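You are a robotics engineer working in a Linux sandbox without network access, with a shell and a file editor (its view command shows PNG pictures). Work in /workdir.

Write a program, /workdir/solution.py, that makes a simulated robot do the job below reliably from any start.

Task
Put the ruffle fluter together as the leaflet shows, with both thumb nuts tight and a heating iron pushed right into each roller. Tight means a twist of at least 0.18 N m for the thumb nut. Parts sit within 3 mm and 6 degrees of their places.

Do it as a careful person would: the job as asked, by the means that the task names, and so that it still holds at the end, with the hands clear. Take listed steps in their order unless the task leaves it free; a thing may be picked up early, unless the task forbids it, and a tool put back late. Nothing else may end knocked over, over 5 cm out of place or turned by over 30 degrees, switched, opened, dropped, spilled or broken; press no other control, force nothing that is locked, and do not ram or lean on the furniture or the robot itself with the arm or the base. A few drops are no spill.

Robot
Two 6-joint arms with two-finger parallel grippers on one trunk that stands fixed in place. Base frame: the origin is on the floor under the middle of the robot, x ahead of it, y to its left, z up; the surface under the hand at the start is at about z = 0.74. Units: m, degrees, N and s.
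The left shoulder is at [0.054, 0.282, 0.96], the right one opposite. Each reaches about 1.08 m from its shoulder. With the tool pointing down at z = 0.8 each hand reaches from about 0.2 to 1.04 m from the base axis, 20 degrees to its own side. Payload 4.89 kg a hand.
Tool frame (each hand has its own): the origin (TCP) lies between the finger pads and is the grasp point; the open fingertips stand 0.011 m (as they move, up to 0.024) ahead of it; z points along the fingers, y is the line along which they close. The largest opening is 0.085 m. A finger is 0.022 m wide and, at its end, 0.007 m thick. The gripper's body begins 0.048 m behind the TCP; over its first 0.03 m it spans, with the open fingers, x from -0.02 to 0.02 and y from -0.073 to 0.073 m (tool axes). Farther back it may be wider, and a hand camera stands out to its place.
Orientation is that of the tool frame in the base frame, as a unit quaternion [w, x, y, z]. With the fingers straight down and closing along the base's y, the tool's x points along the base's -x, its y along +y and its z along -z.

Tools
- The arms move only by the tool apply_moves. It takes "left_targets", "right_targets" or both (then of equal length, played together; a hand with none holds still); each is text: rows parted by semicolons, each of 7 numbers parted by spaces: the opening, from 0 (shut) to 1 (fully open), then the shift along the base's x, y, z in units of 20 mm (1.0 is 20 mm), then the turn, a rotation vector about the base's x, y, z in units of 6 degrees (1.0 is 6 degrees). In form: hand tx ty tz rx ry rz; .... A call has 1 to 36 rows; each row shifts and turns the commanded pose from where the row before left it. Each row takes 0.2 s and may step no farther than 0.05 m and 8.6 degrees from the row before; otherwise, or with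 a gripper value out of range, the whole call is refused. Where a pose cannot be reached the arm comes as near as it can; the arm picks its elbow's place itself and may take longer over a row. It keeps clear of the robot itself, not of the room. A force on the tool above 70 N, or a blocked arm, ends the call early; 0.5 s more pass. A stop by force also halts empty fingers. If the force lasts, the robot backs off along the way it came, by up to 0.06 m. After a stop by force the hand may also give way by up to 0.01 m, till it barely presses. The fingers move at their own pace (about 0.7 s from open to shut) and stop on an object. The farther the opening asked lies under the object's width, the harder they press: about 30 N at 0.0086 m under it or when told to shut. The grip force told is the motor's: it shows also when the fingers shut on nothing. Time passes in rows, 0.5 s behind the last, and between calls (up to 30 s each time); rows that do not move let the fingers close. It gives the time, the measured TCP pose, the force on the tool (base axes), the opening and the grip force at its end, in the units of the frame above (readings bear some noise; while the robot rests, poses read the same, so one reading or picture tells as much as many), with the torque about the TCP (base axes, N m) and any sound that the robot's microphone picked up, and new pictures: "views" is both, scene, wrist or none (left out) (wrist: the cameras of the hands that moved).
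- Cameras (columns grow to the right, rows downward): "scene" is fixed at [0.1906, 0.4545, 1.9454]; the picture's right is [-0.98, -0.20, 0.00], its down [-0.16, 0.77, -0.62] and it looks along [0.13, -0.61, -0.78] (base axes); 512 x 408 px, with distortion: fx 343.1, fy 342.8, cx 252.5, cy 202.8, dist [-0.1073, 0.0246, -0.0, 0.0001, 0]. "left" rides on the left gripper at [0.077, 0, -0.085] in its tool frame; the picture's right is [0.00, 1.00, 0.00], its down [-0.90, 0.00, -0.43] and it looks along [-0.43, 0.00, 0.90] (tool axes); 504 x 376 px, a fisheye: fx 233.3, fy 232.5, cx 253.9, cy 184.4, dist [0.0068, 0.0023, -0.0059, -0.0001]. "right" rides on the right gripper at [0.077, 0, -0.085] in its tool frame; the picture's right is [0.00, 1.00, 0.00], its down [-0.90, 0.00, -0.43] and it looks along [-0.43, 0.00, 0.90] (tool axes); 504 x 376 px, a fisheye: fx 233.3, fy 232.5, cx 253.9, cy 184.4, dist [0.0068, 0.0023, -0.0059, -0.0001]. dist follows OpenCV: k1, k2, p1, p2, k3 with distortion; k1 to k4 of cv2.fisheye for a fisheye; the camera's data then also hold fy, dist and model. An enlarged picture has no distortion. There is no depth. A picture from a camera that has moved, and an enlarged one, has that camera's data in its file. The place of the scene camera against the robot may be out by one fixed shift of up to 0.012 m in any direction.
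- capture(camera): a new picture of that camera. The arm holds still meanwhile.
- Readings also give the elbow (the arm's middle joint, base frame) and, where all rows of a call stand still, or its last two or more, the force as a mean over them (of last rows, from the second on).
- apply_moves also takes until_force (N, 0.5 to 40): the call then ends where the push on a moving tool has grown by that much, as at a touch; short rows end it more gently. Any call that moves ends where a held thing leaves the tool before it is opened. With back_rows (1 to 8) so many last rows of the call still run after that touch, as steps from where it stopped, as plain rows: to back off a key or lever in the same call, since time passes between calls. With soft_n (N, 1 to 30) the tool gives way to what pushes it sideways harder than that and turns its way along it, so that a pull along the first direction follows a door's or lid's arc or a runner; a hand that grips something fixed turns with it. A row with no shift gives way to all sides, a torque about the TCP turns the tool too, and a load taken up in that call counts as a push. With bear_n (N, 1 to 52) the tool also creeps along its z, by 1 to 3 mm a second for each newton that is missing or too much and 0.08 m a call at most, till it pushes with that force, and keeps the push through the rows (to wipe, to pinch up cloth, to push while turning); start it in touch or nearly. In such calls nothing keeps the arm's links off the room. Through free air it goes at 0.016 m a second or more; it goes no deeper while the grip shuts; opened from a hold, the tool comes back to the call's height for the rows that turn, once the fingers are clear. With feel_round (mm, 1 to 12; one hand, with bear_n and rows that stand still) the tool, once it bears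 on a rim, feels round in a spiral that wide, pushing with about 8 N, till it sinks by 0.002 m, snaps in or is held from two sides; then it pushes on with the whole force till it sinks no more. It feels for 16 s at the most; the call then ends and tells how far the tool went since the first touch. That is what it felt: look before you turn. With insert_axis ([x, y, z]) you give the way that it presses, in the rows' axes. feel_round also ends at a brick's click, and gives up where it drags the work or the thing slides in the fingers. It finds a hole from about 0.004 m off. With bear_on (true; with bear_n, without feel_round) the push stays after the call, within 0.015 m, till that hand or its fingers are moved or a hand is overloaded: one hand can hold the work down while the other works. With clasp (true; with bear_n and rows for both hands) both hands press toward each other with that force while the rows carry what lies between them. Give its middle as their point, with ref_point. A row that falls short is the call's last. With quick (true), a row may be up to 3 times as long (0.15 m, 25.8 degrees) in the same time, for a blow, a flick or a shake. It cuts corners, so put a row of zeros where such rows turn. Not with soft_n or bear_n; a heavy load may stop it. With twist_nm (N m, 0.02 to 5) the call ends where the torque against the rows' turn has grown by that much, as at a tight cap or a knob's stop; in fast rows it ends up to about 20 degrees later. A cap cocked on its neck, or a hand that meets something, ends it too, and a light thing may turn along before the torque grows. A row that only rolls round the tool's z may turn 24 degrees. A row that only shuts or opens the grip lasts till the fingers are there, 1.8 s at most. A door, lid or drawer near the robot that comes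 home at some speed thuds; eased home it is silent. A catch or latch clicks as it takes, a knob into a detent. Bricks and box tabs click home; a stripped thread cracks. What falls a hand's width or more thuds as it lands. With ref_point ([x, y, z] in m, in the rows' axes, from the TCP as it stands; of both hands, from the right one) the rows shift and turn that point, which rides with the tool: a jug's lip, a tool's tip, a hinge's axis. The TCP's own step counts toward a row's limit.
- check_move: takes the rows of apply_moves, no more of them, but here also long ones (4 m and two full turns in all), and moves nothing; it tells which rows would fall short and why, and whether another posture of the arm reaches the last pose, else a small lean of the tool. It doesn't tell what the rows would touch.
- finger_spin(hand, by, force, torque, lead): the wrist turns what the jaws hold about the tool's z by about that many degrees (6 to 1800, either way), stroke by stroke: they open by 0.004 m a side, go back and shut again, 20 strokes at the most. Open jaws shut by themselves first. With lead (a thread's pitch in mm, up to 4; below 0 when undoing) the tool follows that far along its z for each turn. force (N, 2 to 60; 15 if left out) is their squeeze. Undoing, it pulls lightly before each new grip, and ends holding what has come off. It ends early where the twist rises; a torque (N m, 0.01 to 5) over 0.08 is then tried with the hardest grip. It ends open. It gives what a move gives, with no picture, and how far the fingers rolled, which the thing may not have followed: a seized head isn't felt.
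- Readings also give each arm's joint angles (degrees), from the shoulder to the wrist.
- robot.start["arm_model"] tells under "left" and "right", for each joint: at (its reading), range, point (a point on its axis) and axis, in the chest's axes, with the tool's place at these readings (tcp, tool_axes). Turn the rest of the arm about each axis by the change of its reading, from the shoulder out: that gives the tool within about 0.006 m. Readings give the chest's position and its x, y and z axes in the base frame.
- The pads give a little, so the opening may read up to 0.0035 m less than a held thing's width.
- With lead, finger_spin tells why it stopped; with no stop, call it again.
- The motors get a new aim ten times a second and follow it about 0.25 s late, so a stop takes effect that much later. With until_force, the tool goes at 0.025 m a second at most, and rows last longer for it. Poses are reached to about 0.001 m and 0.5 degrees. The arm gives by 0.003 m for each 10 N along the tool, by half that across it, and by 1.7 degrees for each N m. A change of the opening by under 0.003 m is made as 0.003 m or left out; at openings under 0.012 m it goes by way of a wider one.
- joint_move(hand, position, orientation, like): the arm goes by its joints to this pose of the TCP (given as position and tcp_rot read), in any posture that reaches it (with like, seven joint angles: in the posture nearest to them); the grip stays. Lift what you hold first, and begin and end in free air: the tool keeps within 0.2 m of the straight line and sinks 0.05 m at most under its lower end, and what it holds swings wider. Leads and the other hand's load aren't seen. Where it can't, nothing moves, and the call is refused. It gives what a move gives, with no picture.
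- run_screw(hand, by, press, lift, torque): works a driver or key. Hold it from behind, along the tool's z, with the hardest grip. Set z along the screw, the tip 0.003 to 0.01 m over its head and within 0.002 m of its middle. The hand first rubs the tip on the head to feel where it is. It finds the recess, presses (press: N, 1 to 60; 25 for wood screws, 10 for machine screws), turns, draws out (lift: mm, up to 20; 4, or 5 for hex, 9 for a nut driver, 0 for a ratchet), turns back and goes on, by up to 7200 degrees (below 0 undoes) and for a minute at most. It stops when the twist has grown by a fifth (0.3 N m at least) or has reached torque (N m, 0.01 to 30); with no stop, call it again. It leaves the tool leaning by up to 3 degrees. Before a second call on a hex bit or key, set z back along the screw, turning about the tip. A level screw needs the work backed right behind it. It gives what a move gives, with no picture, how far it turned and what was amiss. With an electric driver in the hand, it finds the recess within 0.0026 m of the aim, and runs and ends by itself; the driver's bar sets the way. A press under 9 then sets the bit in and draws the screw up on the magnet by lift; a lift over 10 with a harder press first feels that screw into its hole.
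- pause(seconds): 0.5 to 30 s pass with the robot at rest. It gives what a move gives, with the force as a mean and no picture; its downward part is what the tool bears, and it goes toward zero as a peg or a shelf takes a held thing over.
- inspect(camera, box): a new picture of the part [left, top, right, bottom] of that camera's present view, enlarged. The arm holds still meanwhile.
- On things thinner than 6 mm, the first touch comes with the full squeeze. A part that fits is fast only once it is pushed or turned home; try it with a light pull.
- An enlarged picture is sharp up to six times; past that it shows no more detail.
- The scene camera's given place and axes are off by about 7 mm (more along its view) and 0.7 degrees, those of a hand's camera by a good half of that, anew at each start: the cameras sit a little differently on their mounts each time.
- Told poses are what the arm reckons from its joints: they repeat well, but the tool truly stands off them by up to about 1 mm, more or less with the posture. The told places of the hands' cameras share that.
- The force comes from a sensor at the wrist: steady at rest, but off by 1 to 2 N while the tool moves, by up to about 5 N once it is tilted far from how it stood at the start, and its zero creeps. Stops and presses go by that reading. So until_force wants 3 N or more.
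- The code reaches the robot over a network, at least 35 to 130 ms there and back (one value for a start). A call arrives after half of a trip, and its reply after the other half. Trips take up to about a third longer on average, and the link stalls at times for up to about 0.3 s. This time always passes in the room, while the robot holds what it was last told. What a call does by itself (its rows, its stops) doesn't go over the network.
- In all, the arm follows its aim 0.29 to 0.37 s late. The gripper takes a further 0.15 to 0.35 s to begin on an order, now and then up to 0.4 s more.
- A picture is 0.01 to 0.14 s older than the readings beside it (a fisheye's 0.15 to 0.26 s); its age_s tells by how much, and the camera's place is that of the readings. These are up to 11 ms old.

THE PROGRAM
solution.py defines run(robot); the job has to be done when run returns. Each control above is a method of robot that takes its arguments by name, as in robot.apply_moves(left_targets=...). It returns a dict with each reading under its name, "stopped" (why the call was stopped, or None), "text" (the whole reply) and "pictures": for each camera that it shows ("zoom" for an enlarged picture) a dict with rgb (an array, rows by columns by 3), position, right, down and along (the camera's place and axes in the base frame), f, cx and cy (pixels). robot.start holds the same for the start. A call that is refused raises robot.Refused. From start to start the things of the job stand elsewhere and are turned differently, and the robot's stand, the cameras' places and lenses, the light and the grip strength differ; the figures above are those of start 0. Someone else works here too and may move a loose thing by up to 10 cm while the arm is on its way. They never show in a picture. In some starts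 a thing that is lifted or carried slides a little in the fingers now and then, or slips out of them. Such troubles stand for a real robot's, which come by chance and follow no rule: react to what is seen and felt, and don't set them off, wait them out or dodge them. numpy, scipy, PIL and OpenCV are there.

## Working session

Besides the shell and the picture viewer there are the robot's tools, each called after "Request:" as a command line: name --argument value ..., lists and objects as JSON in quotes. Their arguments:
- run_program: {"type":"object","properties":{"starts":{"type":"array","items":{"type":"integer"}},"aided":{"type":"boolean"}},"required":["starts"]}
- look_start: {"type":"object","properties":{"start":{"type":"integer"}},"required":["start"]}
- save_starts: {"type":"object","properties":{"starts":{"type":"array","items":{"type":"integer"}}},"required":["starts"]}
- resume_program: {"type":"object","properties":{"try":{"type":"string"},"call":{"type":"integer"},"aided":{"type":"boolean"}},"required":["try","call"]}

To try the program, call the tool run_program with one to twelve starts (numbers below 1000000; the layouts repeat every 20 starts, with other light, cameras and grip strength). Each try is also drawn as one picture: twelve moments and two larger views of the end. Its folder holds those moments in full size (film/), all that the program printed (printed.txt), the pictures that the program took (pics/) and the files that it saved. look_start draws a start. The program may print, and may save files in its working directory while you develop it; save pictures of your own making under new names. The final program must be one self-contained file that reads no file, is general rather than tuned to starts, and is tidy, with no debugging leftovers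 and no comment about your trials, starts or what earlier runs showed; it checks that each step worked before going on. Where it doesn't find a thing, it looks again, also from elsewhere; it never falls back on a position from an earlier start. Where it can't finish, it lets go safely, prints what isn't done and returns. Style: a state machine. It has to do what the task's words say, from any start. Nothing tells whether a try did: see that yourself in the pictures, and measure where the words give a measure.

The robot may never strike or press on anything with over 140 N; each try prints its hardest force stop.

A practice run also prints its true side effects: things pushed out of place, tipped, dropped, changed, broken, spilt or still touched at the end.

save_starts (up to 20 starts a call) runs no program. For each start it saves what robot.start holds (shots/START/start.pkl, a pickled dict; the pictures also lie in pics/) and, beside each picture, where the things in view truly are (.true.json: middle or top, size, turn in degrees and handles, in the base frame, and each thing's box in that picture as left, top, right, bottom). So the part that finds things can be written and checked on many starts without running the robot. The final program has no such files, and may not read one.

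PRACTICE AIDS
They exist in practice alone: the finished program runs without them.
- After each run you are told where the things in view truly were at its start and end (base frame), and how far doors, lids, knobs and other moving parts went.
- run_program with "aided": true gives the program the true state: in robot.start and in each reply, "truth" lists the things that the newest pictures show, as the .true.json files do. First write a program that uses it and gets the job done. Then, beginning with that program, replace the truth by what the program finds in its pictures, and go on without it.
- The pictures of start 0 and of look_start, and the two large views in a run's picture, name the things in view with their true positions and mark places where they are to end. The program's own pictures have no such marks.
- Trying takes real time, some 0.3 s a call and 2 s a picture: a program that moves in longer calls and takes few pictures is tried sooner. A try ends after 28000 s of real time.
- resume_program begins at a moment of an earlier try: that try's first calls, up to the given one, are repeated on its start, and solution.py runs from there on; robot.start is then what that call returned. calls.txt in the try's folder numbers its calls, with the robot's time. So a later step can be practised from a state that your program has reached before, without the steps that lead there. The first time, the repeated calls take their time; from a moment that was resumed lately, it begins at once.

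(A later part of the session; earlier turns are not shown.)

```bash
cd /workdir; cat src/a_geom.py src/b_shape.py src/c_parts.py
```

```text
"""Puts the ruffle fluter together in the order of its leaflet.

The hand cameras find each part by fitting a model of its edges to enlarged pictures. For each step
a planner picks a hand and a grip; the part is measured in the fingers, lined up, felt home and
checked by eye. A part that has been moved or has slipped is sought and taken anew. `Job` is the
state machine that runs all this.
"""
import contextlib
import enum
import functools
import itertools
from dataclasses import dataclass, field, replace

import cv2
import numpy as np
from scipy.ndimage import distance_transform_edt
from scipy.spatial import ConvexHull
from scipy.spatial.transform import Rotation

MM = 1e-3
X, Y, Z = np.eye(3)


class Trouble(Exception):
    """A step did not go as meant; the job takes stock and tries again."""


class OutOfReach(Trouble):
    """An arm could not get to a pose."""


# ---------------------------------------------------------------- poses (4 x 4 matrices, metres)

def unit(v):
    v = np.asarray(v, float)
    return v / np.maximum(np.linalg.norm(v, axis=-1, keepdims=True), 1e-12)


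def make_pose(axes=np.eye(3), place=(0, 0, 0)):
    pose = np.eye(4)
    pose[:3, :3], pose[:3, 3] = axes, place
    return pose


def shift(x=0.0, y=0.0, z=0.0):
    return make_pose(place=(x, y, z))


def turn(axis, degrees):
    return make_pose(Rotation.from_rotvec(np.radians(degrees) * unit(axis)).as_matrix())


def twist(v):
    """The pose for a shift v[:3] and a rotation vector v[3:]."""
    return make_pose(cv2.Rodrigues(np.array(v[3:6], float))[0], v[:3])


def untwist(pose):
    return np.r_[pose[:3, 3], Rotation.from_matrix(pose[:3, :3]).as_rotvec()]


def inverse(pose):
    return make_pose(pose[:3, :3].T, -pose[:3, :3].T @ pose[:3, 3])


def carry(pose, points):
    return np.asarray(points) @ pose[:3, :3].T + pose[:3, 3]


def moved(pose, by):
    return shift(*by) @ pose


def swung(pose, centre, axis, degrees):
    return shift(*centre) @ turn(axis, degrees) @ moved(pose, -centre)


def at_height(pose, z):
    return moved(pose, (0, 0, z - pose[2, 3]))


def squared_up(axes):
    u, _, vt = np.linalg.svd(axes)
    return u @ vt


def gap(a, b):
    """Distance (m) and angle (degrees) between two poses."""
    v = untwist(inverse(a) @ b)
    return np.linalg.norm(v[:3]), np.degrees(np.linalg.norm(v[3:]))


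def angle_between(a, b):
    return np.degrees(np.arccos(np.clip(unit(a) @ unit(b), -1, 1)))


def heading(v):
    return np.degrees(np.arctan2(v[1], v[0]))


def between(a, b, share):
    """The pose that lies that share of the straight way from a to b."""
    spin = Rotation.from_matrix(b[:3, :3] @ a[:3, :3].T).as_rotvec()
    return make_pose(Rotation.from_rotvec(spin * share).as_matrix() @ a[:3, :3],
                     a[:3, 3] + share * (b[:3, 3] - a[:3, 3]))


# ---------------------------------------------------------------- shapes

class Shape:
    """A rigid thing: convex solids, which hide and obstruct, and the edges that pictures show.

    It is built from figures in millimetres and answers in metres."""

    def __init__(self, spacing, stretch=1.0):
        self.spacing, self.scale = spacing, stretch * MM
        self.solids, self.corners, self.ribs, self.rods = [], [], [], []
        self.points, self.tangents, self.lines = [], [], []

    def solid(self, corners):
        corners = np.array(corners, float) * self.scale
        planes = np.unique(np.round(ConvexHull(corners).equations, 7), axis=0)
        self.solids.append(planes)
        self.corners.append(corners)
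        touching = np.abs(corners @ planes[:, :3].T + planes[:, 3]) < 1e-6
        for i, j in itertools.combinations(range(len(corners)), 2):
            if (touching[i] & touching[j]).sum() > 1:
                count = 2 + int(np.linalg.norm(corners[i] - corners[j]) / (5 * MM))
                self.ribs += list(np.linspace(corners[i], corners[j], count))

    def block(self, xs, ys, zs):
        self.solid(list(itertools.product(xs, ys, zs)))

    def edge(self, a, b, line=False):
        """A straight edge, or a thin painted line."""
        a, b = np.array(a, float), np.array(b, float)
        n = max(1, int(np.linalg.norm(b - a) / self.spacing + 0.37))
        self.points += list((a + np.outer((np.arange(n) + 0.5) / n, b - a)) * self.scale)
        self.tangents += [unit(b - a)] * n
        self.lines += [line] * n

    def path(self, points, closed=False, line=False):
        points = list(points) + [points[0]] * closed
            self.edge(a, b, line)

    def arc(self, centre, u, v, radius, degrees=360):
        n = max(degrees // 30, int(radius * np.radians(degrees) / self.spacing + 0.37))
        for a in np.radians((np.arange(n) + 0.5) / n * degrees):
            self.points.append((centre + radius * (np.cos(a) * u + np.sin(a) * v)) * self.scale)
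            self.tangents.append(np.cos(a) * v - np.sin(a) * u)
            self.lines.append(False)

    def box(self, xs, ys, zs):
        self.block(xs, ys, zs)
        ring = [(xs[0], ys[0]), (xs[1], ys[0]), (xs[1], ys[1]), (xs[0], ys[1])]
        for z in zs:
            self.path([(*p, z) for p in ring], closed=True)
        for p in ring:
            self.edge((*p, zs[0]), (*p, zs[1]))

    def rod(self, a, b, radius, end_radius=None, rims=(True, True)):
        """A cylinder or cone from a to b."""
        a, b = np.array(a, float), np.array(b, float)
        radii = radius, end_radius or radius
        u = unit(np.cross(b - a, Y))
        v = np.cross(unit(b - a), u)
        ring = [np.cos(t) * u + np.sin(t) * v for t in np.arange(12) * np.pi / 6]
        self.solid([c + r * d for c, r in zip((a, b), radii) for d in ring])
        share = np.arange(0.5, max(1, int(np.linalg.norm(b - a) / self.spacing + 0.37)))
        share /= len(share)
        self.rods += [np.r_[(a + s * (b - a)) * MM, unit(b - a), np.interp(s, (0, 1), radii) * MM]
                      for s in share]
        for centre, r, shown in zip((a, b), radii, rims):
            if shown:
                self.arc(centre, u, v, r)

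    def finish(self):
        faces = np.arange(max(map(len, self.solids)))
        self.solids = np.array([planes[faces % len(planes)] for planes in self.solids])
        self.bounds = np.array([(c.min(0), c.max(0)) for c in self.corners])
        self.ribs = np.unique(np.round(self.ribs, 6), axis=0)
        self.points, self.tangents = np.array(self.points), np.array(self.tangents)
        self.lines, self.rods = np.array(self.lines), np.reshape(self.rods, (-1, 7))
        self.hull = np.vstack(self.corners)
        self.middle = (self.hull.min(0) + self.hull.max(0)) / 2
        self.size = np.ptp(self.hull, axis=0)
        self.radius = np.linalg.norm(self.hull - self.middle, axis=1).max()
        return self

    def hides(self, points, eye, skin=0.25 * MM):
        """Which points lie behind a solid for an eye at that place."""
        normals, offsets = self.solids[..., :3], self.solids[..., 3] + skin
        outside = np.tensordot(points, normals, (1, 2)) + offsets
        rate = (normals @ eye + offsets) - outside
        rate[np.abs(rate) < 1e-12] = 1e-12
        crossing = -outside / rate
        enter = np.where(rate < 0, crossing, 0).max(2)
        leave = np.where(rate > 0, crossing, 1).min(2)
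        return (enter < leave).any(1)

    def distance(self, points, most):
        """A lower bound of the points' least distance from the solids, negative inside."""
        points = points[(np.abs(points - self.middle) < self.size / 2 + most).all(1)]
        near = ((points[:, None] > self.bounds[:, 0] - most) & (points[:, None] < self.bounds[:, 1] + most)).all(2)
        which, solid = np.nonzero(near)
        heights = np.einsum("nfk,nk->nf", self.solids[solid, :, :3], points[which]) + self.solids[solid, :, 3]
        return heights.max(1).min(initial=most)

    def outline(self, eye):
        """The edge points, their directions and their kind, as an eye at that place sees them."""
        centres, axes, radii = self.rods[:, :3], self.rods[:, 3:6], self.rods[:, 6:]
        side = unit(np.cross(axes, eye - centres)) * radii
        points = np.vstack([self.points, centres + side, centres - side])
        tangents = np.vstack([self.tangents, axes, axes])
        lines = np.r_[self.lines, np.zeros(2 * len(axes), bool)]
        across = np.linalg.norm(np.cross(tangents, unit(points - eye)), axis=1) > 0.2
        seen = across & ~self.hides(points, eye)
        return points[seen], tangents[seen], lines[seen]


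def separation(shape, pose, other, other_pose, most):
    """The distance between two shapes, if it is under `most`."""
    into = inverse(other_pose) @ pose
    if np.linalg.norm(carry(into, shape.middle) - other.middle) > shape.radius + other.radius + most:
        return most
    return min(other.distance(carry(into, shape.ribs), most),
               shape.distance(carry(inverse(into), other.ribs), most))


def hidden(points, eye, bodies):
    """Which points lie behind one of the bodies, each a shape and its pose."""
    covered = np.zeros(len(points), bool)
    for shape, pose in bodies:
        back = inverse(pose)
        local, local_eye = carry(back, points), carry(back, eye)
        off = np.linalg.norm(np.cross(unit(local - local_eye), shape.middle - local_eye), axis=1)
        near = ~covered & (off < shape.radius)
        if near.any():
            covered[near] = shape.hides(local[near], local_eye)
    return covered


# ---------------------------------------------------------------- the fluter and the gripper
# The fluter's axes: x along the rollers towards the crank, y to the rear, z up from the table.

FORK, STUD, STUD_TOP = 58, 19, 131


def frame_shape(spacing):
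    shape = Shape(spacing)

    def ring(x0, x1, y0, y1, z):
        return [(x0, y0, z), (x1, y0, z), (x1, y1, z), (x0, y1, z)]

    shape.block((-85, 85), (-70, 46), (0, 11.5))
    shape.path(ring(-84.7, 84.7, -69.6, 45.6, 11.5), closed=True)
    shape.path(ring(-80, 80, -65, 41, 12), closed=True, line=True)
    for side in (-1, 1):
        x = side * FORK
        for y in (-57, 33):
            shape.arc(np.array([side * 73, y, 13.1]), X, Y, 3.7)
        shape.block((x - 6, x + 6), (-25, 25), (12, 33.8))
        shape.path(ring(x - 6, x + 6, -25, 25, 12), closed=True)
        shape.path(ring(x - 6, x + 6, -12, 12, 33.8), closed=True)
        for rear in (-1, 1):
            foot = ring(x - 5.95, x + 5.95, rear * 12, rear * 25, 33.8)
            neck = ring(x - 5.95, x + 5.95, rear * 12, rear * 25, 104.8)
            head = ring(x - 4.05, x + 4.05, rear * 14, rear * 25, 108.8)
            shape.solid(foot + neck + head)
            shape.path(neck[3:] + neck[:3])
            shape.path(head, closed=True)
            for k in range(4):
                shape.path([foot[k] if k < 2 else (*foot[k][:2], 12), neck[k], head[k]])
        for px, py, foot, tip in ((x, STUD, 108.8, STUD_TOP - 0.2), (x, -STUD, 108.8, 117.8),
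                                  (side * 20, -45, 12, 29.9)):
            shape.rod((px, py, foot), (px, py, tip - 1.2), 3, rims=(False, True))
            shape.arc(np.array([px, py, tip]), X, Y, 1.8)
    return shape.finish()


def slider_shape(height, groove_below, groove_above, stretch=1.0):
    """A block with two flanges at either end, which runs between the posts of a fork."""
    shape = Shape(1.8, stretch)
    half, slot, core, end, groove = 9.4, 6.45, 11.55, 15.95, 7.3
    shape.block((-half, half), (-core, core), (groove * groove_below, height - groove * groove_above))
    for rear in (-1, 1):
        shape.block((-half, half), (rear * groove, rear * core), (0, height))
        for side in (-1, 1):
            shape.block((side * slot, side * half), (rear * core, rear * end), (0, height))
        corners = [(x, rear * y) for x, y in ((-half, end), (-slot, end), (-slot, core),
                                              (slot, core), (slot, end), (half, end))]
        for corner in corners:
            shape.edge((*corner, 0), (*corner, height))
        for z, grooved in ((0, groove_below), (height, groove_above)):
            inner = rear * groove * grooved
            shape.path([(*p, z) for p in [(-half, inner), *corners, (half, inner)]], closed=grooved)
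    for z, grooved, inward in ((0, groove_below, Z), (height, groove_above, -Z)):
        for side in (-1, 1) if grooved else ():
            shape.arc(np.array([side * half, 0, z]), Y, inward, groove, 180)
    return shape.finish()


def roller_shape(barrel=True, crank=False):
    shape = Shape(3.2)
    if barrel:
        shape.rod((-47, 0, 0), (47, 0, 0), 14.5)
        shape.spacing = 1.6
        for side in (-1, 1):
            shape.rod((side * 47, 0, 0), (side * 72, 0, 0), 6.85, rims=(False, True))
            shape.arc(side * 72 * X, Y, Z, 4.5)
    if crank:
        shape.spacing = 1.5
        half = [(6.5, 8.2), (8.4, 6.3), (5.7, -30.1), (3.8, -32)]
        faces = [[(x, y, z) for y, z in half] + [(x, -y, z) for y, z in half[::-1]] for x in (72, 76.7)]
        shape.solid(faces[0] + faces[1])
        for face in faces:
            shape.path(face, closed=True)
        shape.rod((76.7, 0, -27.1), (97.5, 0, -27.1), 4.1, 6.5, rims=(False, False))
        shape.rod((97.5, 0, -27.1), (107.8, 0, -27.1), 6.5, rims=(False, True))
        shape.arc(np.array([110.3, 0, -27.1]), Y, Z, 3)
    return shape.finish()


def iron_shape(with_rod=True, tip_spacing=2):
    """Its origin is at the shoulder of the handle."""
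    shape = Shape(2)
    shape.rod((-23.2, 0, 0), (0, 0, 0), 6.9)
    shape.arc(-25.2 * X, Y, Z, 4.9)
    if with_rod:
        shape.rod((0, 0, 0), (100, 0, 0), 4, rims=(False, False))
        shape.spacing = tip_spacing
        shape.arc(100 * X, Y, Z, 4)
        shape.arc(101 * X, Y, Z, 2.5)
    return shape.finish()


def yoke_shape():
    shape = Shape(2.5)
    shape.box((-69.9, 69.9), (-26.9, 26.9), (0, 6.8))
    shape.box((-24.6, 24.6), (-7, 7), (6.8, 26.3))
    for side, rear in itertools.product((-1, 1), repeat=2):
        shape.arc(np.array([side * FORK, rear * STUD, 6.9]), X, Y, 3.7)
    return shape.finish()


def nut_shape():
    shape = Shape(1.5)
    shape.rod((0, 0, 0), (0, 0, 4.8), 7.8)
    shape.rod((0, 0, 5.5), (0, 0, 15.3), 12.7, rims=(True, False))
    shape.arc(16 * Z, X, Y, 12)
    for z in (0, 16):
        shape.arc(z * Z, X, Y, 3.2)
    return shape.finish()


def feed_shape():
    shape = Shape(2.5)
    shape.box((-35.9, 35.9), (-14.9, 14.9), (0, 47.9))
    for side in (-1, 1):
        shape.box((side * 32.1, side * 35.9), (-14.9, 14.9), (47.9, 53.7))
        for z in (0, 47.9):
            shape.arc(np.array([side * 20, 0, z]), X, Y, 3.6)
    return shape.finish()


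def rack_shape():
    shape = Shape(4)
    shape.box((-50, 50), (-85, 115), (0, 7.7))
    for side in (-1, 1):
        rail = side * 25.2, side * 34.9
        shape.box(rail, (-85, 115), (7.7, 29.8))
        for middle, spread, top in ((-60, 17.7, 41), (0, 17.7, 41), (52.3, 7, 35.3), (97.5, 7, 35.3)):
            for y in (middle - spread, middle + spread):
                shape.box(rail, (y - 1.9, y + 1.9), (29.8, top))
    return shape.finish()


FULL_OPENING = 85 * MM
CAMERA = make_pose(np.array([[0, -0.9026, -0.4305], [1, 0, 0], [0, -0.4305, 0.9026]]), (0.077, 0, -0.085))


def tip_reach(opening):
    """How far the fingertips stand ahead of the TCP."""
    return np.interp(opening / MM, (0, 18, 30, 38, 51, 62, 72, 85),
                     (24.0, 24.1, 23.4, 22.6, 20.6, 18.4, 15.6, 10.8)) * MM


@functools.lru_cache(maxsize=None)
def gripper_shape(opening_mm, as_seen=False):
    """The room that the gripper needs, or the gripper as its own camera sees it."""
    shape = Shape(5)
    half, tip = opening_mm / 2, tip_reach(opening_mm * MM) / MM
    driver = np.interp(opening_mm, (0, 42, 85), (57, 63, 64)), np.interp(opening_mm, (0, 42, 85), (-64, -76, -88))

    def link(width, *joints):
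        shape.solid([(x, side * y + dy, z + dz) for y, z in joints for x in (-width, width)
                     for dy, dz in ((-6.5, 0), (0, 6.5), (6.5, 0), (0, -6.5))])

    for side in (-1, 1):
        shape.solid([(sx * x, side * y, z) for sx in (-1, 1) for y in (half, half + 7)
                     for x, z in ((8, tip), (11, tip - 3), (11, tip - 38))])
        shape.block((-8, 8), (side * (half + 7), side * (half + 14)), (tip - 45, tip - 6))
        link(19.5, (12.7, -77), (half + 9, tip - 44))
        link(14, (half + 9, tip - 44), (half + 27, tip - 51))
        link(14, (half + 27, tip - 51), driver)
    palm = (21, -54 if as_seen else -48), (44, -82), (60, -100)
    shape.solid([(x, side * y, z) for x in (-19.5, 19.5) for side in (-1, 1) for y, z in palm])
    shape.rod((0, 0, -96), (0, 0, -290), 41)
    shape.block((-56, -29), (-18, 18), (-118, -79))
    if not as_seen:
        shape.block((64, 101), (-15, 15), (-119, -87))
    return shape.finish()


@functools.lru_cache(maxsize=None)
def joint_shape():
    """Room for a joint of the wrist."""
    shape = Shape(5)
    shape.solid([np.roll((0, a * 34, b * 55), k) for a in (-1, 1) for b in (-1, 1) for k in range(3)])
    return shape.finish()
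```

```bash
cd /workdir; cat src/cc_kinds.py src/d_view.py
```

```text
# ---------------------------------------------------------------- the parts and their order

@dataclass
class Grip:
    """A way to hold a part: the tool's pose in the part's axes."""
    tool: np.ndarray
    width: float
    cost: float = 0.0
    shape: Shape = None    # the part as it shows in this grip, if that differs from its own shape


@dataclass(eq=False)
class Kind:
    name: str
    shape: Shape
    tints: tuple
    ups: tuple = (Z,)             # the part's directions that can point up at rest
    usual: int = 1                # so many of these are likely
    twins: tuple = (np.eye(4),)   # moves that leave the part as it was
    grips: tuple = ()
    untinted: Shape = None        # a piece of it that shows none of its tints

    def lying(self, up, level, middle, yaw):
        """The pose of the part at rest on that level, with that direction up."""
        axis = np.cross(up, Z)
        pose = turn(Z, yaw) @ turn(axis if axis.any() else X, angle_between(up, Z)) @ shift(*-self.shape.middle)
        return moved(pose, (*middle[:2], level - carry(pose, self.shape.hull)[:, 2].min()))


def grips_across(closings, width, centre, depths, cost=0.0, shape=None):
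    """Grips that close along those directions and come from all round. `depths` tell how far the
    fingertips pass the centre, the firmest first."""
    grips = []
    for closing, angle, depth in itertools.product(closings, range(0, 360, 15), depths):
        approach = carry(turn(closing, angle), Z if abs(closing[2]) < 1e-6 else np.cross(X, closing))
        place = np.multiply(centre, MM) + approach * (depth * MM - tip_reach(width * MM))
        grips.append(Grip(make_pose(np.column_stack([np.cross(closing, approach), closing, approach]), place),
                          width * MM, cost + 0.4 * (depths[0] - depth), shape))
    return grips


def all_round(axis, step=15):
    return [turn(axis, angle) for angle in range(0, 360, step)]


def radial(axis):
    return [carry(spin, Y) for spin in all_round(axis)]


def flips(middle, axes=(X, Y, Z)):
    """No move, and half turns about those axes through the middle."""
    return [np.eye(4), *(swung(np.eye(4), middle, axis, 180) for axis in axes)]


def slider_kind(name, tint, height, below, above, give=0.0):
    """`give` tells by how much (mm) the fingers squash it."""
    shape, alike = slider_shape(height, below, above), below == above
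    grips = [grip for axis, width, cost in ((X, 18.8, 0), (Y, 31.9, 1), (Z, height, 2))
             for grip in grips_across((axis, -axis), width, (0, 0, height / 2), (4.5, 2, 0, -2.5), cost,
                                      slider_shape(height, below, above, 1 - axis * give / width))]
    return Kind(name, shape, (tint,), ups=(Z, X, Y) if alike else (Z, -Z, X, Y), usual=1 if alike else 2,
                twins=flips(shape.middle, (X, Y, Z) if alike else (Z,)), grips=grips)


END_FOR_END = (np.eye(4), turn(Z, 180))
BARREL_GRIPS = [grip for x in (0, -18, 18, -35, 35)
                for grip in grips_across(radial(X), 29, (x, 0, 0), (9, 6, 3), cost=abs(x) / 2)]

FRAME = Kind("frame", frame_shape(3), ("green",))
RACK = Kind("rack", rack_shape(), ("table",))
HALF = slider_kind("half bearing", "copper", 16, False, True)
DOUBLE = slider_kind("double bearing", "grey", 30, True, True)
BUFFER = slider_kind("rubber buffer", "red", 14, False, False, give=0.85)
CRANK_ARM = Kind("crank", roller_shape(barrel=False, crank=True), ("green", "grey", "brown"))
CRANK = Kind("crank roller", roller_shape(crank=True), ("brass",), grips=BARREL_GRIPS,
             ups=(unit(Z + 0.147 * X), unit(Y + 0.25 * Z), unit(0.25 * Z - Y)))
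PLAIN = Kind("plain roller", roller_shape(), ("brass",), grips=BARREL_GRIPS,
             twins=[flip @ spin for flip in END_FOR_END for spin in all_round(X)])
YOKE = Kind("yoke", yoke_shape(), ("green", "brass"), twins=END_FOR_END,
            grips=grips_across((Y, -Y), 14, (0, 0, 16.5), (5.5, 3.5)))
NUT = Kind("thumb nut", nut_shape(), ("brass",), ups=(Z, -Z, X), twins=all_round(Z),
           grips=grips_across(radial(Z), 25.4, (0, 0, 10), (5, 3)) + grips_across((Z, -Z), 16, (0, 0, 8), (5, 2), cost=2))
FEED = Kind("feed block", feed_shape(), ("brown", "grey", "brass"), ups=(Z, Y, X, -Z), twins=END_FOR_END,
            grips=grips_across((X, -X), 71.8, (0, 0, 27), (0, -4, -8))
            + grips_across((Y, -Y), 29.8, (0, 0, 27), (0, -4, -8), cost=1))
# An iron is best held so that the camera looks along it from behind the handle.
IRON = Kind("heating iron", iron_shape(), ("grey",), twins=all_round(X),
            untinted=iron_shape(with_rod=False),
            grips=[replace(grip, cost=grip.cost + (angle_between(grip.tool[:3, 0], -X) > 90) * 8
                           + abs(angle_between(grip.tool[:3, 2], X) - 60) / 3)
                   for grip in grips_across(radial(X), 13.9, (-14.5, 0, 0), (7, 4, 1.5), shape=iron_shape(tip_spacing=0.5))])


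@dataclass(eq=False)
class Step:
    """A part and its place in the fluter's axes."""
    name: str
    kind: Kind
    place: np.ndarray
    lead_in: float            # how far before its place the part is lined up
    may_slide: float = 0.0    # how far before its place it may be let go
    way_in: np.ndarray = field(default_factory=lambda: -Z)
    screwed: bool = False
    centred: bool = False
    cost: float = 0.0         # what a move to this place leaves to be done

    def before(self, distance):
        return moved(self.place, -distance * self.way_in)

    def short_by(self, pose):
        """How far a part at that pose has yet to go."""
        return (self.place - pose)[:3, 3] @ self.way_in

    def is_under_way(self, pose):
        """Whether a part at that pose is in its place or on the way into it."""
        distance, angle = gap(self.before(np.clip(self.short_by(pose), 0, self.lead_in - 5 * MM)), pose)
        return distance < 2.5 * MM and angle < 9

    def is_home(self, pose):
        distance, angle = gap(self.place, pose)
        return distance < 2.5 * MM and angle < 5

    def variants(self):
        return [replace(self, place=self.place @ twin) for twin in self.kind.twins]


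def leaflet_steps():
    def at(x, y, z):
        return shift(x * MM, y * MM, z * MM)

    def pair(name, kind, y, z, lead_in, may_slide=0, spin=np.eye(4)):
        return [Step(f"{side} {name}", kind, at(x, y, z) @ spin, lead_in * MM, may_slide * MM, screwed=kind is NUT)
                for side, x in (("left", -FORK), ("right", FORK))]

    return [
        *pair("lower half bearing", HALF, 0, 34, 102, 34),
        Step("crank roller", CRANK, at(0, 0, 49.8), 25 * MM, centred=True),
        *pair("double bearing", DOUBLE, 0, 50, 86, 14),
        Step("plain roller", PLAIN, at(0, 0, 79.8), 25 * MM, centred=True),
        *pair("upper half bearing", HALF, 0, 96, 56, 18, turn(X, 180)),
        *pair("rubber buffer", BUFFER, 0, 96, 40, 6),
        Step("yoke", YOKE, at(0, 0, 110), 27 * MM),
        *pair("thumb nut", NUT, STUD, 117, 32),
        Step("feed block", FEED, at(0, -45, 12), 26 * MM),
        Step("lower heating iron", IRON, at(-71.8, 0, 49.8), 108 * MM, way_in=X),
        Step("upper heating iron", IRON, at(-71.8, 0, 79.8), 108 * MM, way_in=X),
    ]


# ---------------------------------------------------------------- pictures

# Colours as (log red / green, log green / blue), counted from the colour of the table.
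TINTS = {
    "table": ((0, 0), (0.04, 0.09), (-0.02, -0.07)),
    "copper": ((0.22, 0.15), (0.4, 0.3), (0.55, 0.48)),
    "red": ((0.45, -0.12), (0.65, -0.14)),
    "brass": ((-0.1, 0.2), (-0.04, 0.35), (0.02, 0.55), (0.12, 0.8)),
    "green": ((-0.3, -0.2), (-0.42, -0.22)),
    "grey": ((-0.21, -0.31), (-0.12, -0.22)),
    "brown": ((0.01, -0.19), (0.11, -0.1)),
}


@functools.lru_cache(maxsize=None)
def tint_chart():
    """The number of the nearest tint for each colour, in steps of 0.01 from -1.28 on."""
    colours = np.stack(np.meshgrid(*[np.arange(-128, 128) / 100] * 2, indexing="ij"), -1)
    return np.argmin([np.linalg.norm(colours[:, :, None] - samples, axis=3).min(2)
                      for samples in TINTS.values()], axis=0).astype(np.uint8)


def disc(radius):
    return cv2.getStructuringElement(cv2.MORPH_ELLIPSE, (2 * int(round(radius)) + 1,) * 2)


@dataclass
class Sight:
    """What has been learnt of a camera: how it sits on its mount, how far its arm stands off the
    places that it tells, and how it shows the table."""
    mount: np.ndarray = field(default_factory=lambda: np.eye(4))
    offset: np.ndarray = field(default_factory=lambda: np.zeros(3))
    table_colour: np.ndarray = None

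    def learn_colour(self, views):
        colours = np.vstack([v.colours[::6, ::6].reshape(-1, 2) for v in views])
        warm = colours[:, 1] > np.percentile(colours[:, 1], (3, 80)).mean()
        self.table_colour = np.median(colours[warm], axis=0)


class View:
    """An enlarged picture and its camera."""

    def __init__(self, picture, sight):
        axes = squared_up(np.array([picture[k] for k in ("right", "down", "along")], float).T)
        self.told, self.sight = make_pose(axes, picture["position"]), sight
        self.f, self.centre = picture["f"], np.array([picture["cx"], picture["cy"]])
        self.rgb = np.asarray(picture["rgb"])
        self.size = np.array(self.rgb.shape[1::-1])
        self.tone = cv2.GaussianBlur(np.log(self.rgb.astype(np.float32) + 25), (0, 0), 0.7)
        self.gripper, self.hiders = None, []
        self._responses = {}

    @property
    def pose(self):
        return moved(self.told, self.sight.offset) @ self.sight.mount

    @property
    def eye(self):
        return self.pose[:3, 3]

    def pixels(self, in_camera):
        return self.centre + self.f * in_camera[..., :2] / np.maximum(in_camera[..., 2:], 1e-3)

    def project(self, points):
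        return self.pixels(carry(inverse(self.pose), points))

    def on_level(self, pixels, z):
        """Where the rays through these pixels meet the level z."""
        flat = (np.asarray(pixels, float) - self.centre) / self.f
        rays = np.concatenate([flat, np.ones_like(flat[..., :1])], -1) @ self.pose[:3, :3].T
        return self.eye + rays * (z - self.eye[2]) / np.minimum(rays[..., 2:], -1e-3)

    def scale(self, point):
        """Pixels for each metre at that point."""
        return self.f / max(carry(inverse(self.pose), point)[2], 0.01)

    def inside(self, pixels, margin=3):
        return ((pixels >= margin) & (pixels < self.size - 1 - margin)).all(-1)

    def sample(self, image, pixels):
        grid = np.asarray(pixels, np.float32).reshape(len(pixels), -1, 2)
        values = cv2.remap(image, grid, None, cv2.INTER_LINEAR, borderMode=cv2.BORDER_REPLICATE)
        return values.reshape(*np.shape(pixels)[:-1], -1)

    def edges(self, shape, pose, margin=3):
        """The shape's edge points that this picture shows: (points, pixels, normals, lines)."""
        points, tangents, lines = shape.outline(carry(inverse(pose), self.eye))
        world = carry(pose, points)
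        pixels = self.project(world)
        along = unit(self.project(carry(pose, points + 0.1 * MM * tangents)) - pixels)
        keep = self.inside(pixels, margin)
        keep[keep] = ~hidden(world[keep], self.eye, self.hiders)
        return points[keep], pixels[keep], (along[:, ::-1] * (1, -1))[keep], lines[keep]

    def contours(self):
        """How clearly an edge runs through each pixel (0 to 1), and the direction across it."""
        gx, gy = (cv2.Sobel(self.tone, cv2.CV_32F, *d, scale=1 / 8) for d in ((1, 0), (0, 1)))
        xx, yy, xy = (cv2.GaussianBlur((a * b).sum(2), (0, 0), 0.8) for a, b in ((gx, gx), (gy, gy), (gx, gy)))
        strength = np.sqrt(np.hypot(xx - yy, 2 * xy))
        return np.clip((strength - 1.5 * np.median(strength)) / 0.035, 0, 1), np.arctan2(2 * xy, xx - yy) / 2

    def responses(self, spread):
        """For each of eight directions, how clearly an edge of that direction runs near each pixel."""
        if spread not in self._responses:
            clear, direction = self.contours
            maps = [255 * clear * np.cos(direction - k * np.pi / 8) ** 12 for k in range(8)]
            self._responses = {spread: np.array([cv2.dilate(m.astype(np.uint8), disc(spread)) for m in maps])}
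        return self._responses[spread]

    @property
    def colours(self):
        return -np.diff(np.log(cv2.GaussianBlur(self.rgb.astype(np.float32), (0, 0), 1) + 8), axis=2)

    def tints(self):
        cells = np.clip((self.colours - self.sight.table_colour) * 100 + 128.5, 0, 255).astype(int)
        return tint_chart()[cells[..., 0], cells[..., 1]]

    def showing(self, *tints):
        return np.array([name in tints for name in TINTS], np.uint8)[self.tints]

    def silhouette(self, bodies, grown=0):
        mask = np.zeros(self.size[::-1], np.uint8)
        for shape, pose in bodies:
            for corners in shape.corners:
                local = carry(inverse(self.pose) @ pose, corners)
                if local[:, 2].min() > 0.01:
                    cv2.fillConvexPoly(mask, cv2.convexHull(np.round(self.pixels(local)).astype(np.int32)), 1)
        return cv2.dilate(mask, disc(grown))

    def bare(self, level):
        """Where the picture shows bare table."""
        mm = MM * self.scale(self.on_level(self.size / 2, level))
        return cv2.morphologyEx(self.showing("table"), cv2.MORPH_OPEN, disc(5 * mm))

    def patches(self, tints, level, longest, known):
        """The patches of those tints, other than the known bodies, laid on a level: (middle, heading,
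        length, width). A patch that is too long is cut up along its edges."""
        mm = MM * self.scale(self.on_level(self.size / 2, level))
        mask = cv2.morphologyEx(self.showing(*tints) & ~self.silhouette(known, mm), cv2.MORPH_OPEN, disc(0.7 * mm))
        mask = cv2.morphologyEx(mask, cv2.MORPH_CLOSE, disc(3 * mm))
        for _ in range(2):
            too_long = np.zeros_like(mask)
            for contour in cv2.findContours(mask, cv2.RETR_EXTERNAL, cv2.CHAIN_APPROX_SIMPLE)[0]:
                outline = self.on_level(contour[:, 0], level)[:, :2].astype(np.float32)
                middle, sides, angle = cv2.minAreaRect(outline)
                if max(sides) > longest:
                    cv2.drawContours(too_long, [contour], 0, 1, -1)
                else:
                    yield np.array([*middle, level]), angle + 90 * (sides[1] > sides[0]), max(sides), min(sides)
            mask = cv2.morphologyEx(too_long & mask & (self.contours[0] < 0.5), cv2.MORPH_OPEN, disc(0.7 * mm))

    def stands_out(self, kind, pose):
        """How much more of a part's silhouette shows its tints than of the band round it."""
        def share(mask):
            return coloured[mask].sum() / max(mask.sum(), 1)

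        mm = MM * self.scale(carry(pose, kind.shape.middle))
        coloured, unhidden = self.showing(*kind.tints), self.silhouette(self.hiders) == 0
        inner = self.silhouette([(kind.shape, pose)])
        band = cv2.dilate(inner, disc(5 * mm)) > cv2.dilate(inner, disc(1.5 * mm))
        untinted = self.silhouette([(kind.untinted, pose)] if kind.untinted else [])
        return share(inner > untinted) - share(band & unhidden) - share(untinted > 0)


def direction_bins(normals):
    return np.round(np.arctan2(normals[:, 1], normals[:, 0]) / (np.pi / 8)).astype(int) % 8


@dataclass
class Matches:
    """Edge points of a shape and the lines in a picture on which they were found."""
    view: View
    points: np.ndarray
    normals: np.ndarray
    offsets: np.ndarray
    weights: np.ndarray

    def errors(self, pose, camera):
        pixels = self.view.pixels(carry(inverse(camera) @ pose, self.points))
        return (pixels * self.normals).sum(1) - self.offsets


def match_edges(view, shape, pose, reach):
    """Looks across each edge, up to `reach` pixels either way, for the best step in colour."""
    points, pixels, normals, lines = view.edges(shape, pose)
    if not len(points):
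        return Matches(view, points, normals, np.zeros(0), np.zeros(0))
    steps = np.arange(-np.ceil(reach) - 3, np.ceil(reach) + 3.1, 0.5)
    along = normals[:, ::-1] * (1, -1)
    grid = (pixels[:, None, None] + steps[:, None, None] * normals[:, None, None]
            + np.array([-2, -1, 0, 1, 2])[:, None] * along[:, None, None])
    profile = view.sample(view.tone, grid).mean(2)
    step = np.linalg.norm(profile[:, 5:-3] - profile[:, 3:-5], axis=2)
    yellow = profile[..., 0] - profile[..., 2]
    ridge = np.maximum(yellow[:, 4:-4] - (yellow[:, :-8] + yellow[:, 8:]) / 2, 0) / 2
    strength, steps = np.where(lines[:, None], ridge, step), steps[4:-4]
    before, here, after = strength[:, :-2], strength[:, 1:-1], strength[:, 2:]
    merit = np.sqrt(np.minimum(here, 0.12)) * np.exp(-0.5 * (steps[1:-1] / (0.7 * reach)) ** 2)
    merit = np.where((here >= before) & (here > after), merit, 0)
    rows, best = np.arange(len(points)), merit.argmax(1)
    before, here, after = before[rows, best], here[rows, best], after[rows, best]
    found = steps[1:-1][best] + 0.25 * (before - after) / np.minimum(before - 2 * here + after, -1e-6)
    weights = np.clip((here - 0.008) / 0.03, 0, 1) * (merit[rows, best] > 0)
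    found = np.where(weights > 0, found, 0)
    return Matches(view, points, normals, (pixels * normals).sum(1) + found, weights)


def robust_step(errors_of, values, weights, scale, pull):
    """One Gauss-Newton step on the weighted errors; `pull` holds each value near zero."""
    errors = errors_of(values)
    jacobian = np.array([(errors_of(values + d) - errors) / 1e-6 for d in np.eye(len(values)) * 1e-6]).T
    change = np.zeros(len(values))
    for _ in range(4):
        w = weights / (1 + ((errors + jacobian @ change) / scale) ** 2) ** 2
        normal = jacobian.T @ (jacobian * w[:, None]) + np.diag(pull ** 2)
        change = -np.linalg.solve(normal, jacobian.T @ (w * errors) + pull ** 2 * values)
    return values + change


@dataclass
class Fit:
    pose: np.ndarray
    share: float    # of the shape's visible edges, the share that the pictures bear out
    merit: float    # the edge points borne out, less those that are not


def judge(views, shape, pose):
    good = count = 0
    for view in views:
        tolerance = max(1.2, 0.3 * MM * view.scale(carry(pose, shape.middle)))
        m = match_edges(view, shape, pose, tolerance + 0.8)
        columns, rows = np.round(view.project(carry(pose, m.points))).astype(int).T
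        askew = view.contours[1][rows, columns] - np.arctan2(m.normals[:, 1], m.normals[:, 0])
        good += m.weights @ ((np.abs(m.errors(pose, view.pose)) < tolerance) & (np.abs(np.sin(askew)) < 0.42))
        count += len(m.weights)
    return Fit(pose, float(good / max(count, 25)), float(2 * good - count))


def best(fits):
    return max(fits, key=lambda fit: fit.merit)


def refine(views, shape, start, leeway, reach, axes=np.eye(3), centre=None):
    """Fits the pose to the pictures. `leeway` tells how far it may shift along the axes (mm) and turn
    about them (degrees), round the centre or its middle; edges are sought up to `reach` from the start's."""
    leeway = np.r_[np.multiply(leeway[:3], MM), np.radians(leeway[3:])]
    free = np.eye(6)[leeway > 0]
    middle = carry(start, shape.middle)
    pivot = make_pose(axes, middle if centre is None else centre)
    rest = inverse(pivot) @ start
    values = np.zeros(len(free))

    def place(trial):
        return pivot @ twist(trial @ free) @ rest

    for share in (1, 1, 0.6, 0.35, 0.2, 0.1, 0.1):
        reaches = [max(2.0, share * reach * v.scale(middle)) for v in views]
        found = [match_edges(v, shape, place(values), r) for v, r in zip(views, reaches)]

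        def errors_of(trial):
            return np.concatenate([m.errors(place(trial), m.view.pose) for m in found])

        scale = np.concatenate([np.full(len(m.weights), 0.45 * r) for m, r in zip(found, reaches)])
        weights = np.concatenate([m.weights for m in found])
        values = robust_step(errors_of, values, weights, scale, 2 / (free @ leeway))
    return place(values)


def sweep(view, shape, pose, radius, spread=1):
    """Slides the shape's outline over the picture. Gives its scores and the shifts in pixels."""
    _, pixels, normals, _ = view.edges(shape, pose, margin=-radius)
    stride = 2 * spread
    offsets = np.arange(-(radius // stride), radius // stride + 1) * stride
    shifts = np.stack(np.meshgrid(offsets, offsets), -1).reshape(-1, 2)
    every = max(1, len(pixels) // 160)
    pixels, bins = np.round(pixels[::every]).astype(int), direction_bins(normals[::every])
    if len(pixels) < 12:
        return np.zeros(len(shifts)), shifts
    width, height = view.size
    columns = np.clip(pixels[:, :1] + offsets, 0, width - 1)
    rows = np.clip(pixels[:, 1:] + offsets, 0, height - 1) + bins[:, None] * height
    scores = view.responses(spread).ravel().take(rows[:, :, None] * width + columns[:, None, :])
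    return scores.mean(0).ravel() / 255, shifts


def fits_from(views, shape, starts, leeway, slide=0.0, rough=1.5 * MM, tries=3, **pivot):
    """The fits that grow from the most promising starts. Each may first be slid level by up to
    `slide`; one of them should then be right to about `rough`."""
    ranked = []
    for start in starts:
        score = 0
        for k, view in enumerate(views):
            middle = carry(start, shape.middle)
            scale = view.scale(middle)
            spread = int(np.clip(round(rough * scale / 1.5), 1, 8))
            scores, shifts = sweep(view, shape, start, int(slide * scale) * (k == 0), spread)
            score += scores.max()
            if k == 0 and slide:
                start = moved(start, view.on_level(view.project(middle) + shifts[scores.argmax()], middle[2]) - middle)
        ranked.append((score, start))
    ranked.sort(key=lambda item: -item[0])
    return [judge(views, shape, refine(views, shape, start, leeway, 1.5 * rough, **pivot)) for _, start in ranked[:tries]]


def best_fit(*arguments, **options):
    return best(fits_from(*arguments, **options))


def calibrate(views, frame):
    """Learns from pictures of the frame how their camera sits. Gives the frame's pose."""
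    shape, sight = FRAME.shape, views[0].sight
    fits = [best_fit([view], shape, [moved(frame, depth * MM * view.pose[:3, 2]) for depth in range(-20, 21, 5)],
                     (3, 3, 4, 1, 1, 1), slide=20 * MM, rough=2.5 * MM) for view in views]
    found = [match_edges(view, shape, fit.pose, 2) for view, fit in zip(views, fits) if fit.share > 0.6]
    if len(found) < 4:
        raise Trouble("the frame does not show clearly enough to measure it")

    def frame_at(values):
        return frame @ twist((*values[6:9], 0, 0, values[9]))

    def errors_of(values):
        return np.concatenate([m.errors(frame_at(values), m.view.told @ twist(values[:6])) for m in found])

    values, weights = np.zeros(10), np.concatenate([m.weights for m in found])
    leeway = np.repeat((MM, 0.002, 5 * MM, 0.02), (3, 3, 3, 1))
    for scale in (60, 20, 6, 3, 3):
        values = robust_step(errors_of, values, weights, scale, 2 / leeway)
    sight.mount = twist(values[:6])
    return frame_at(values)
```

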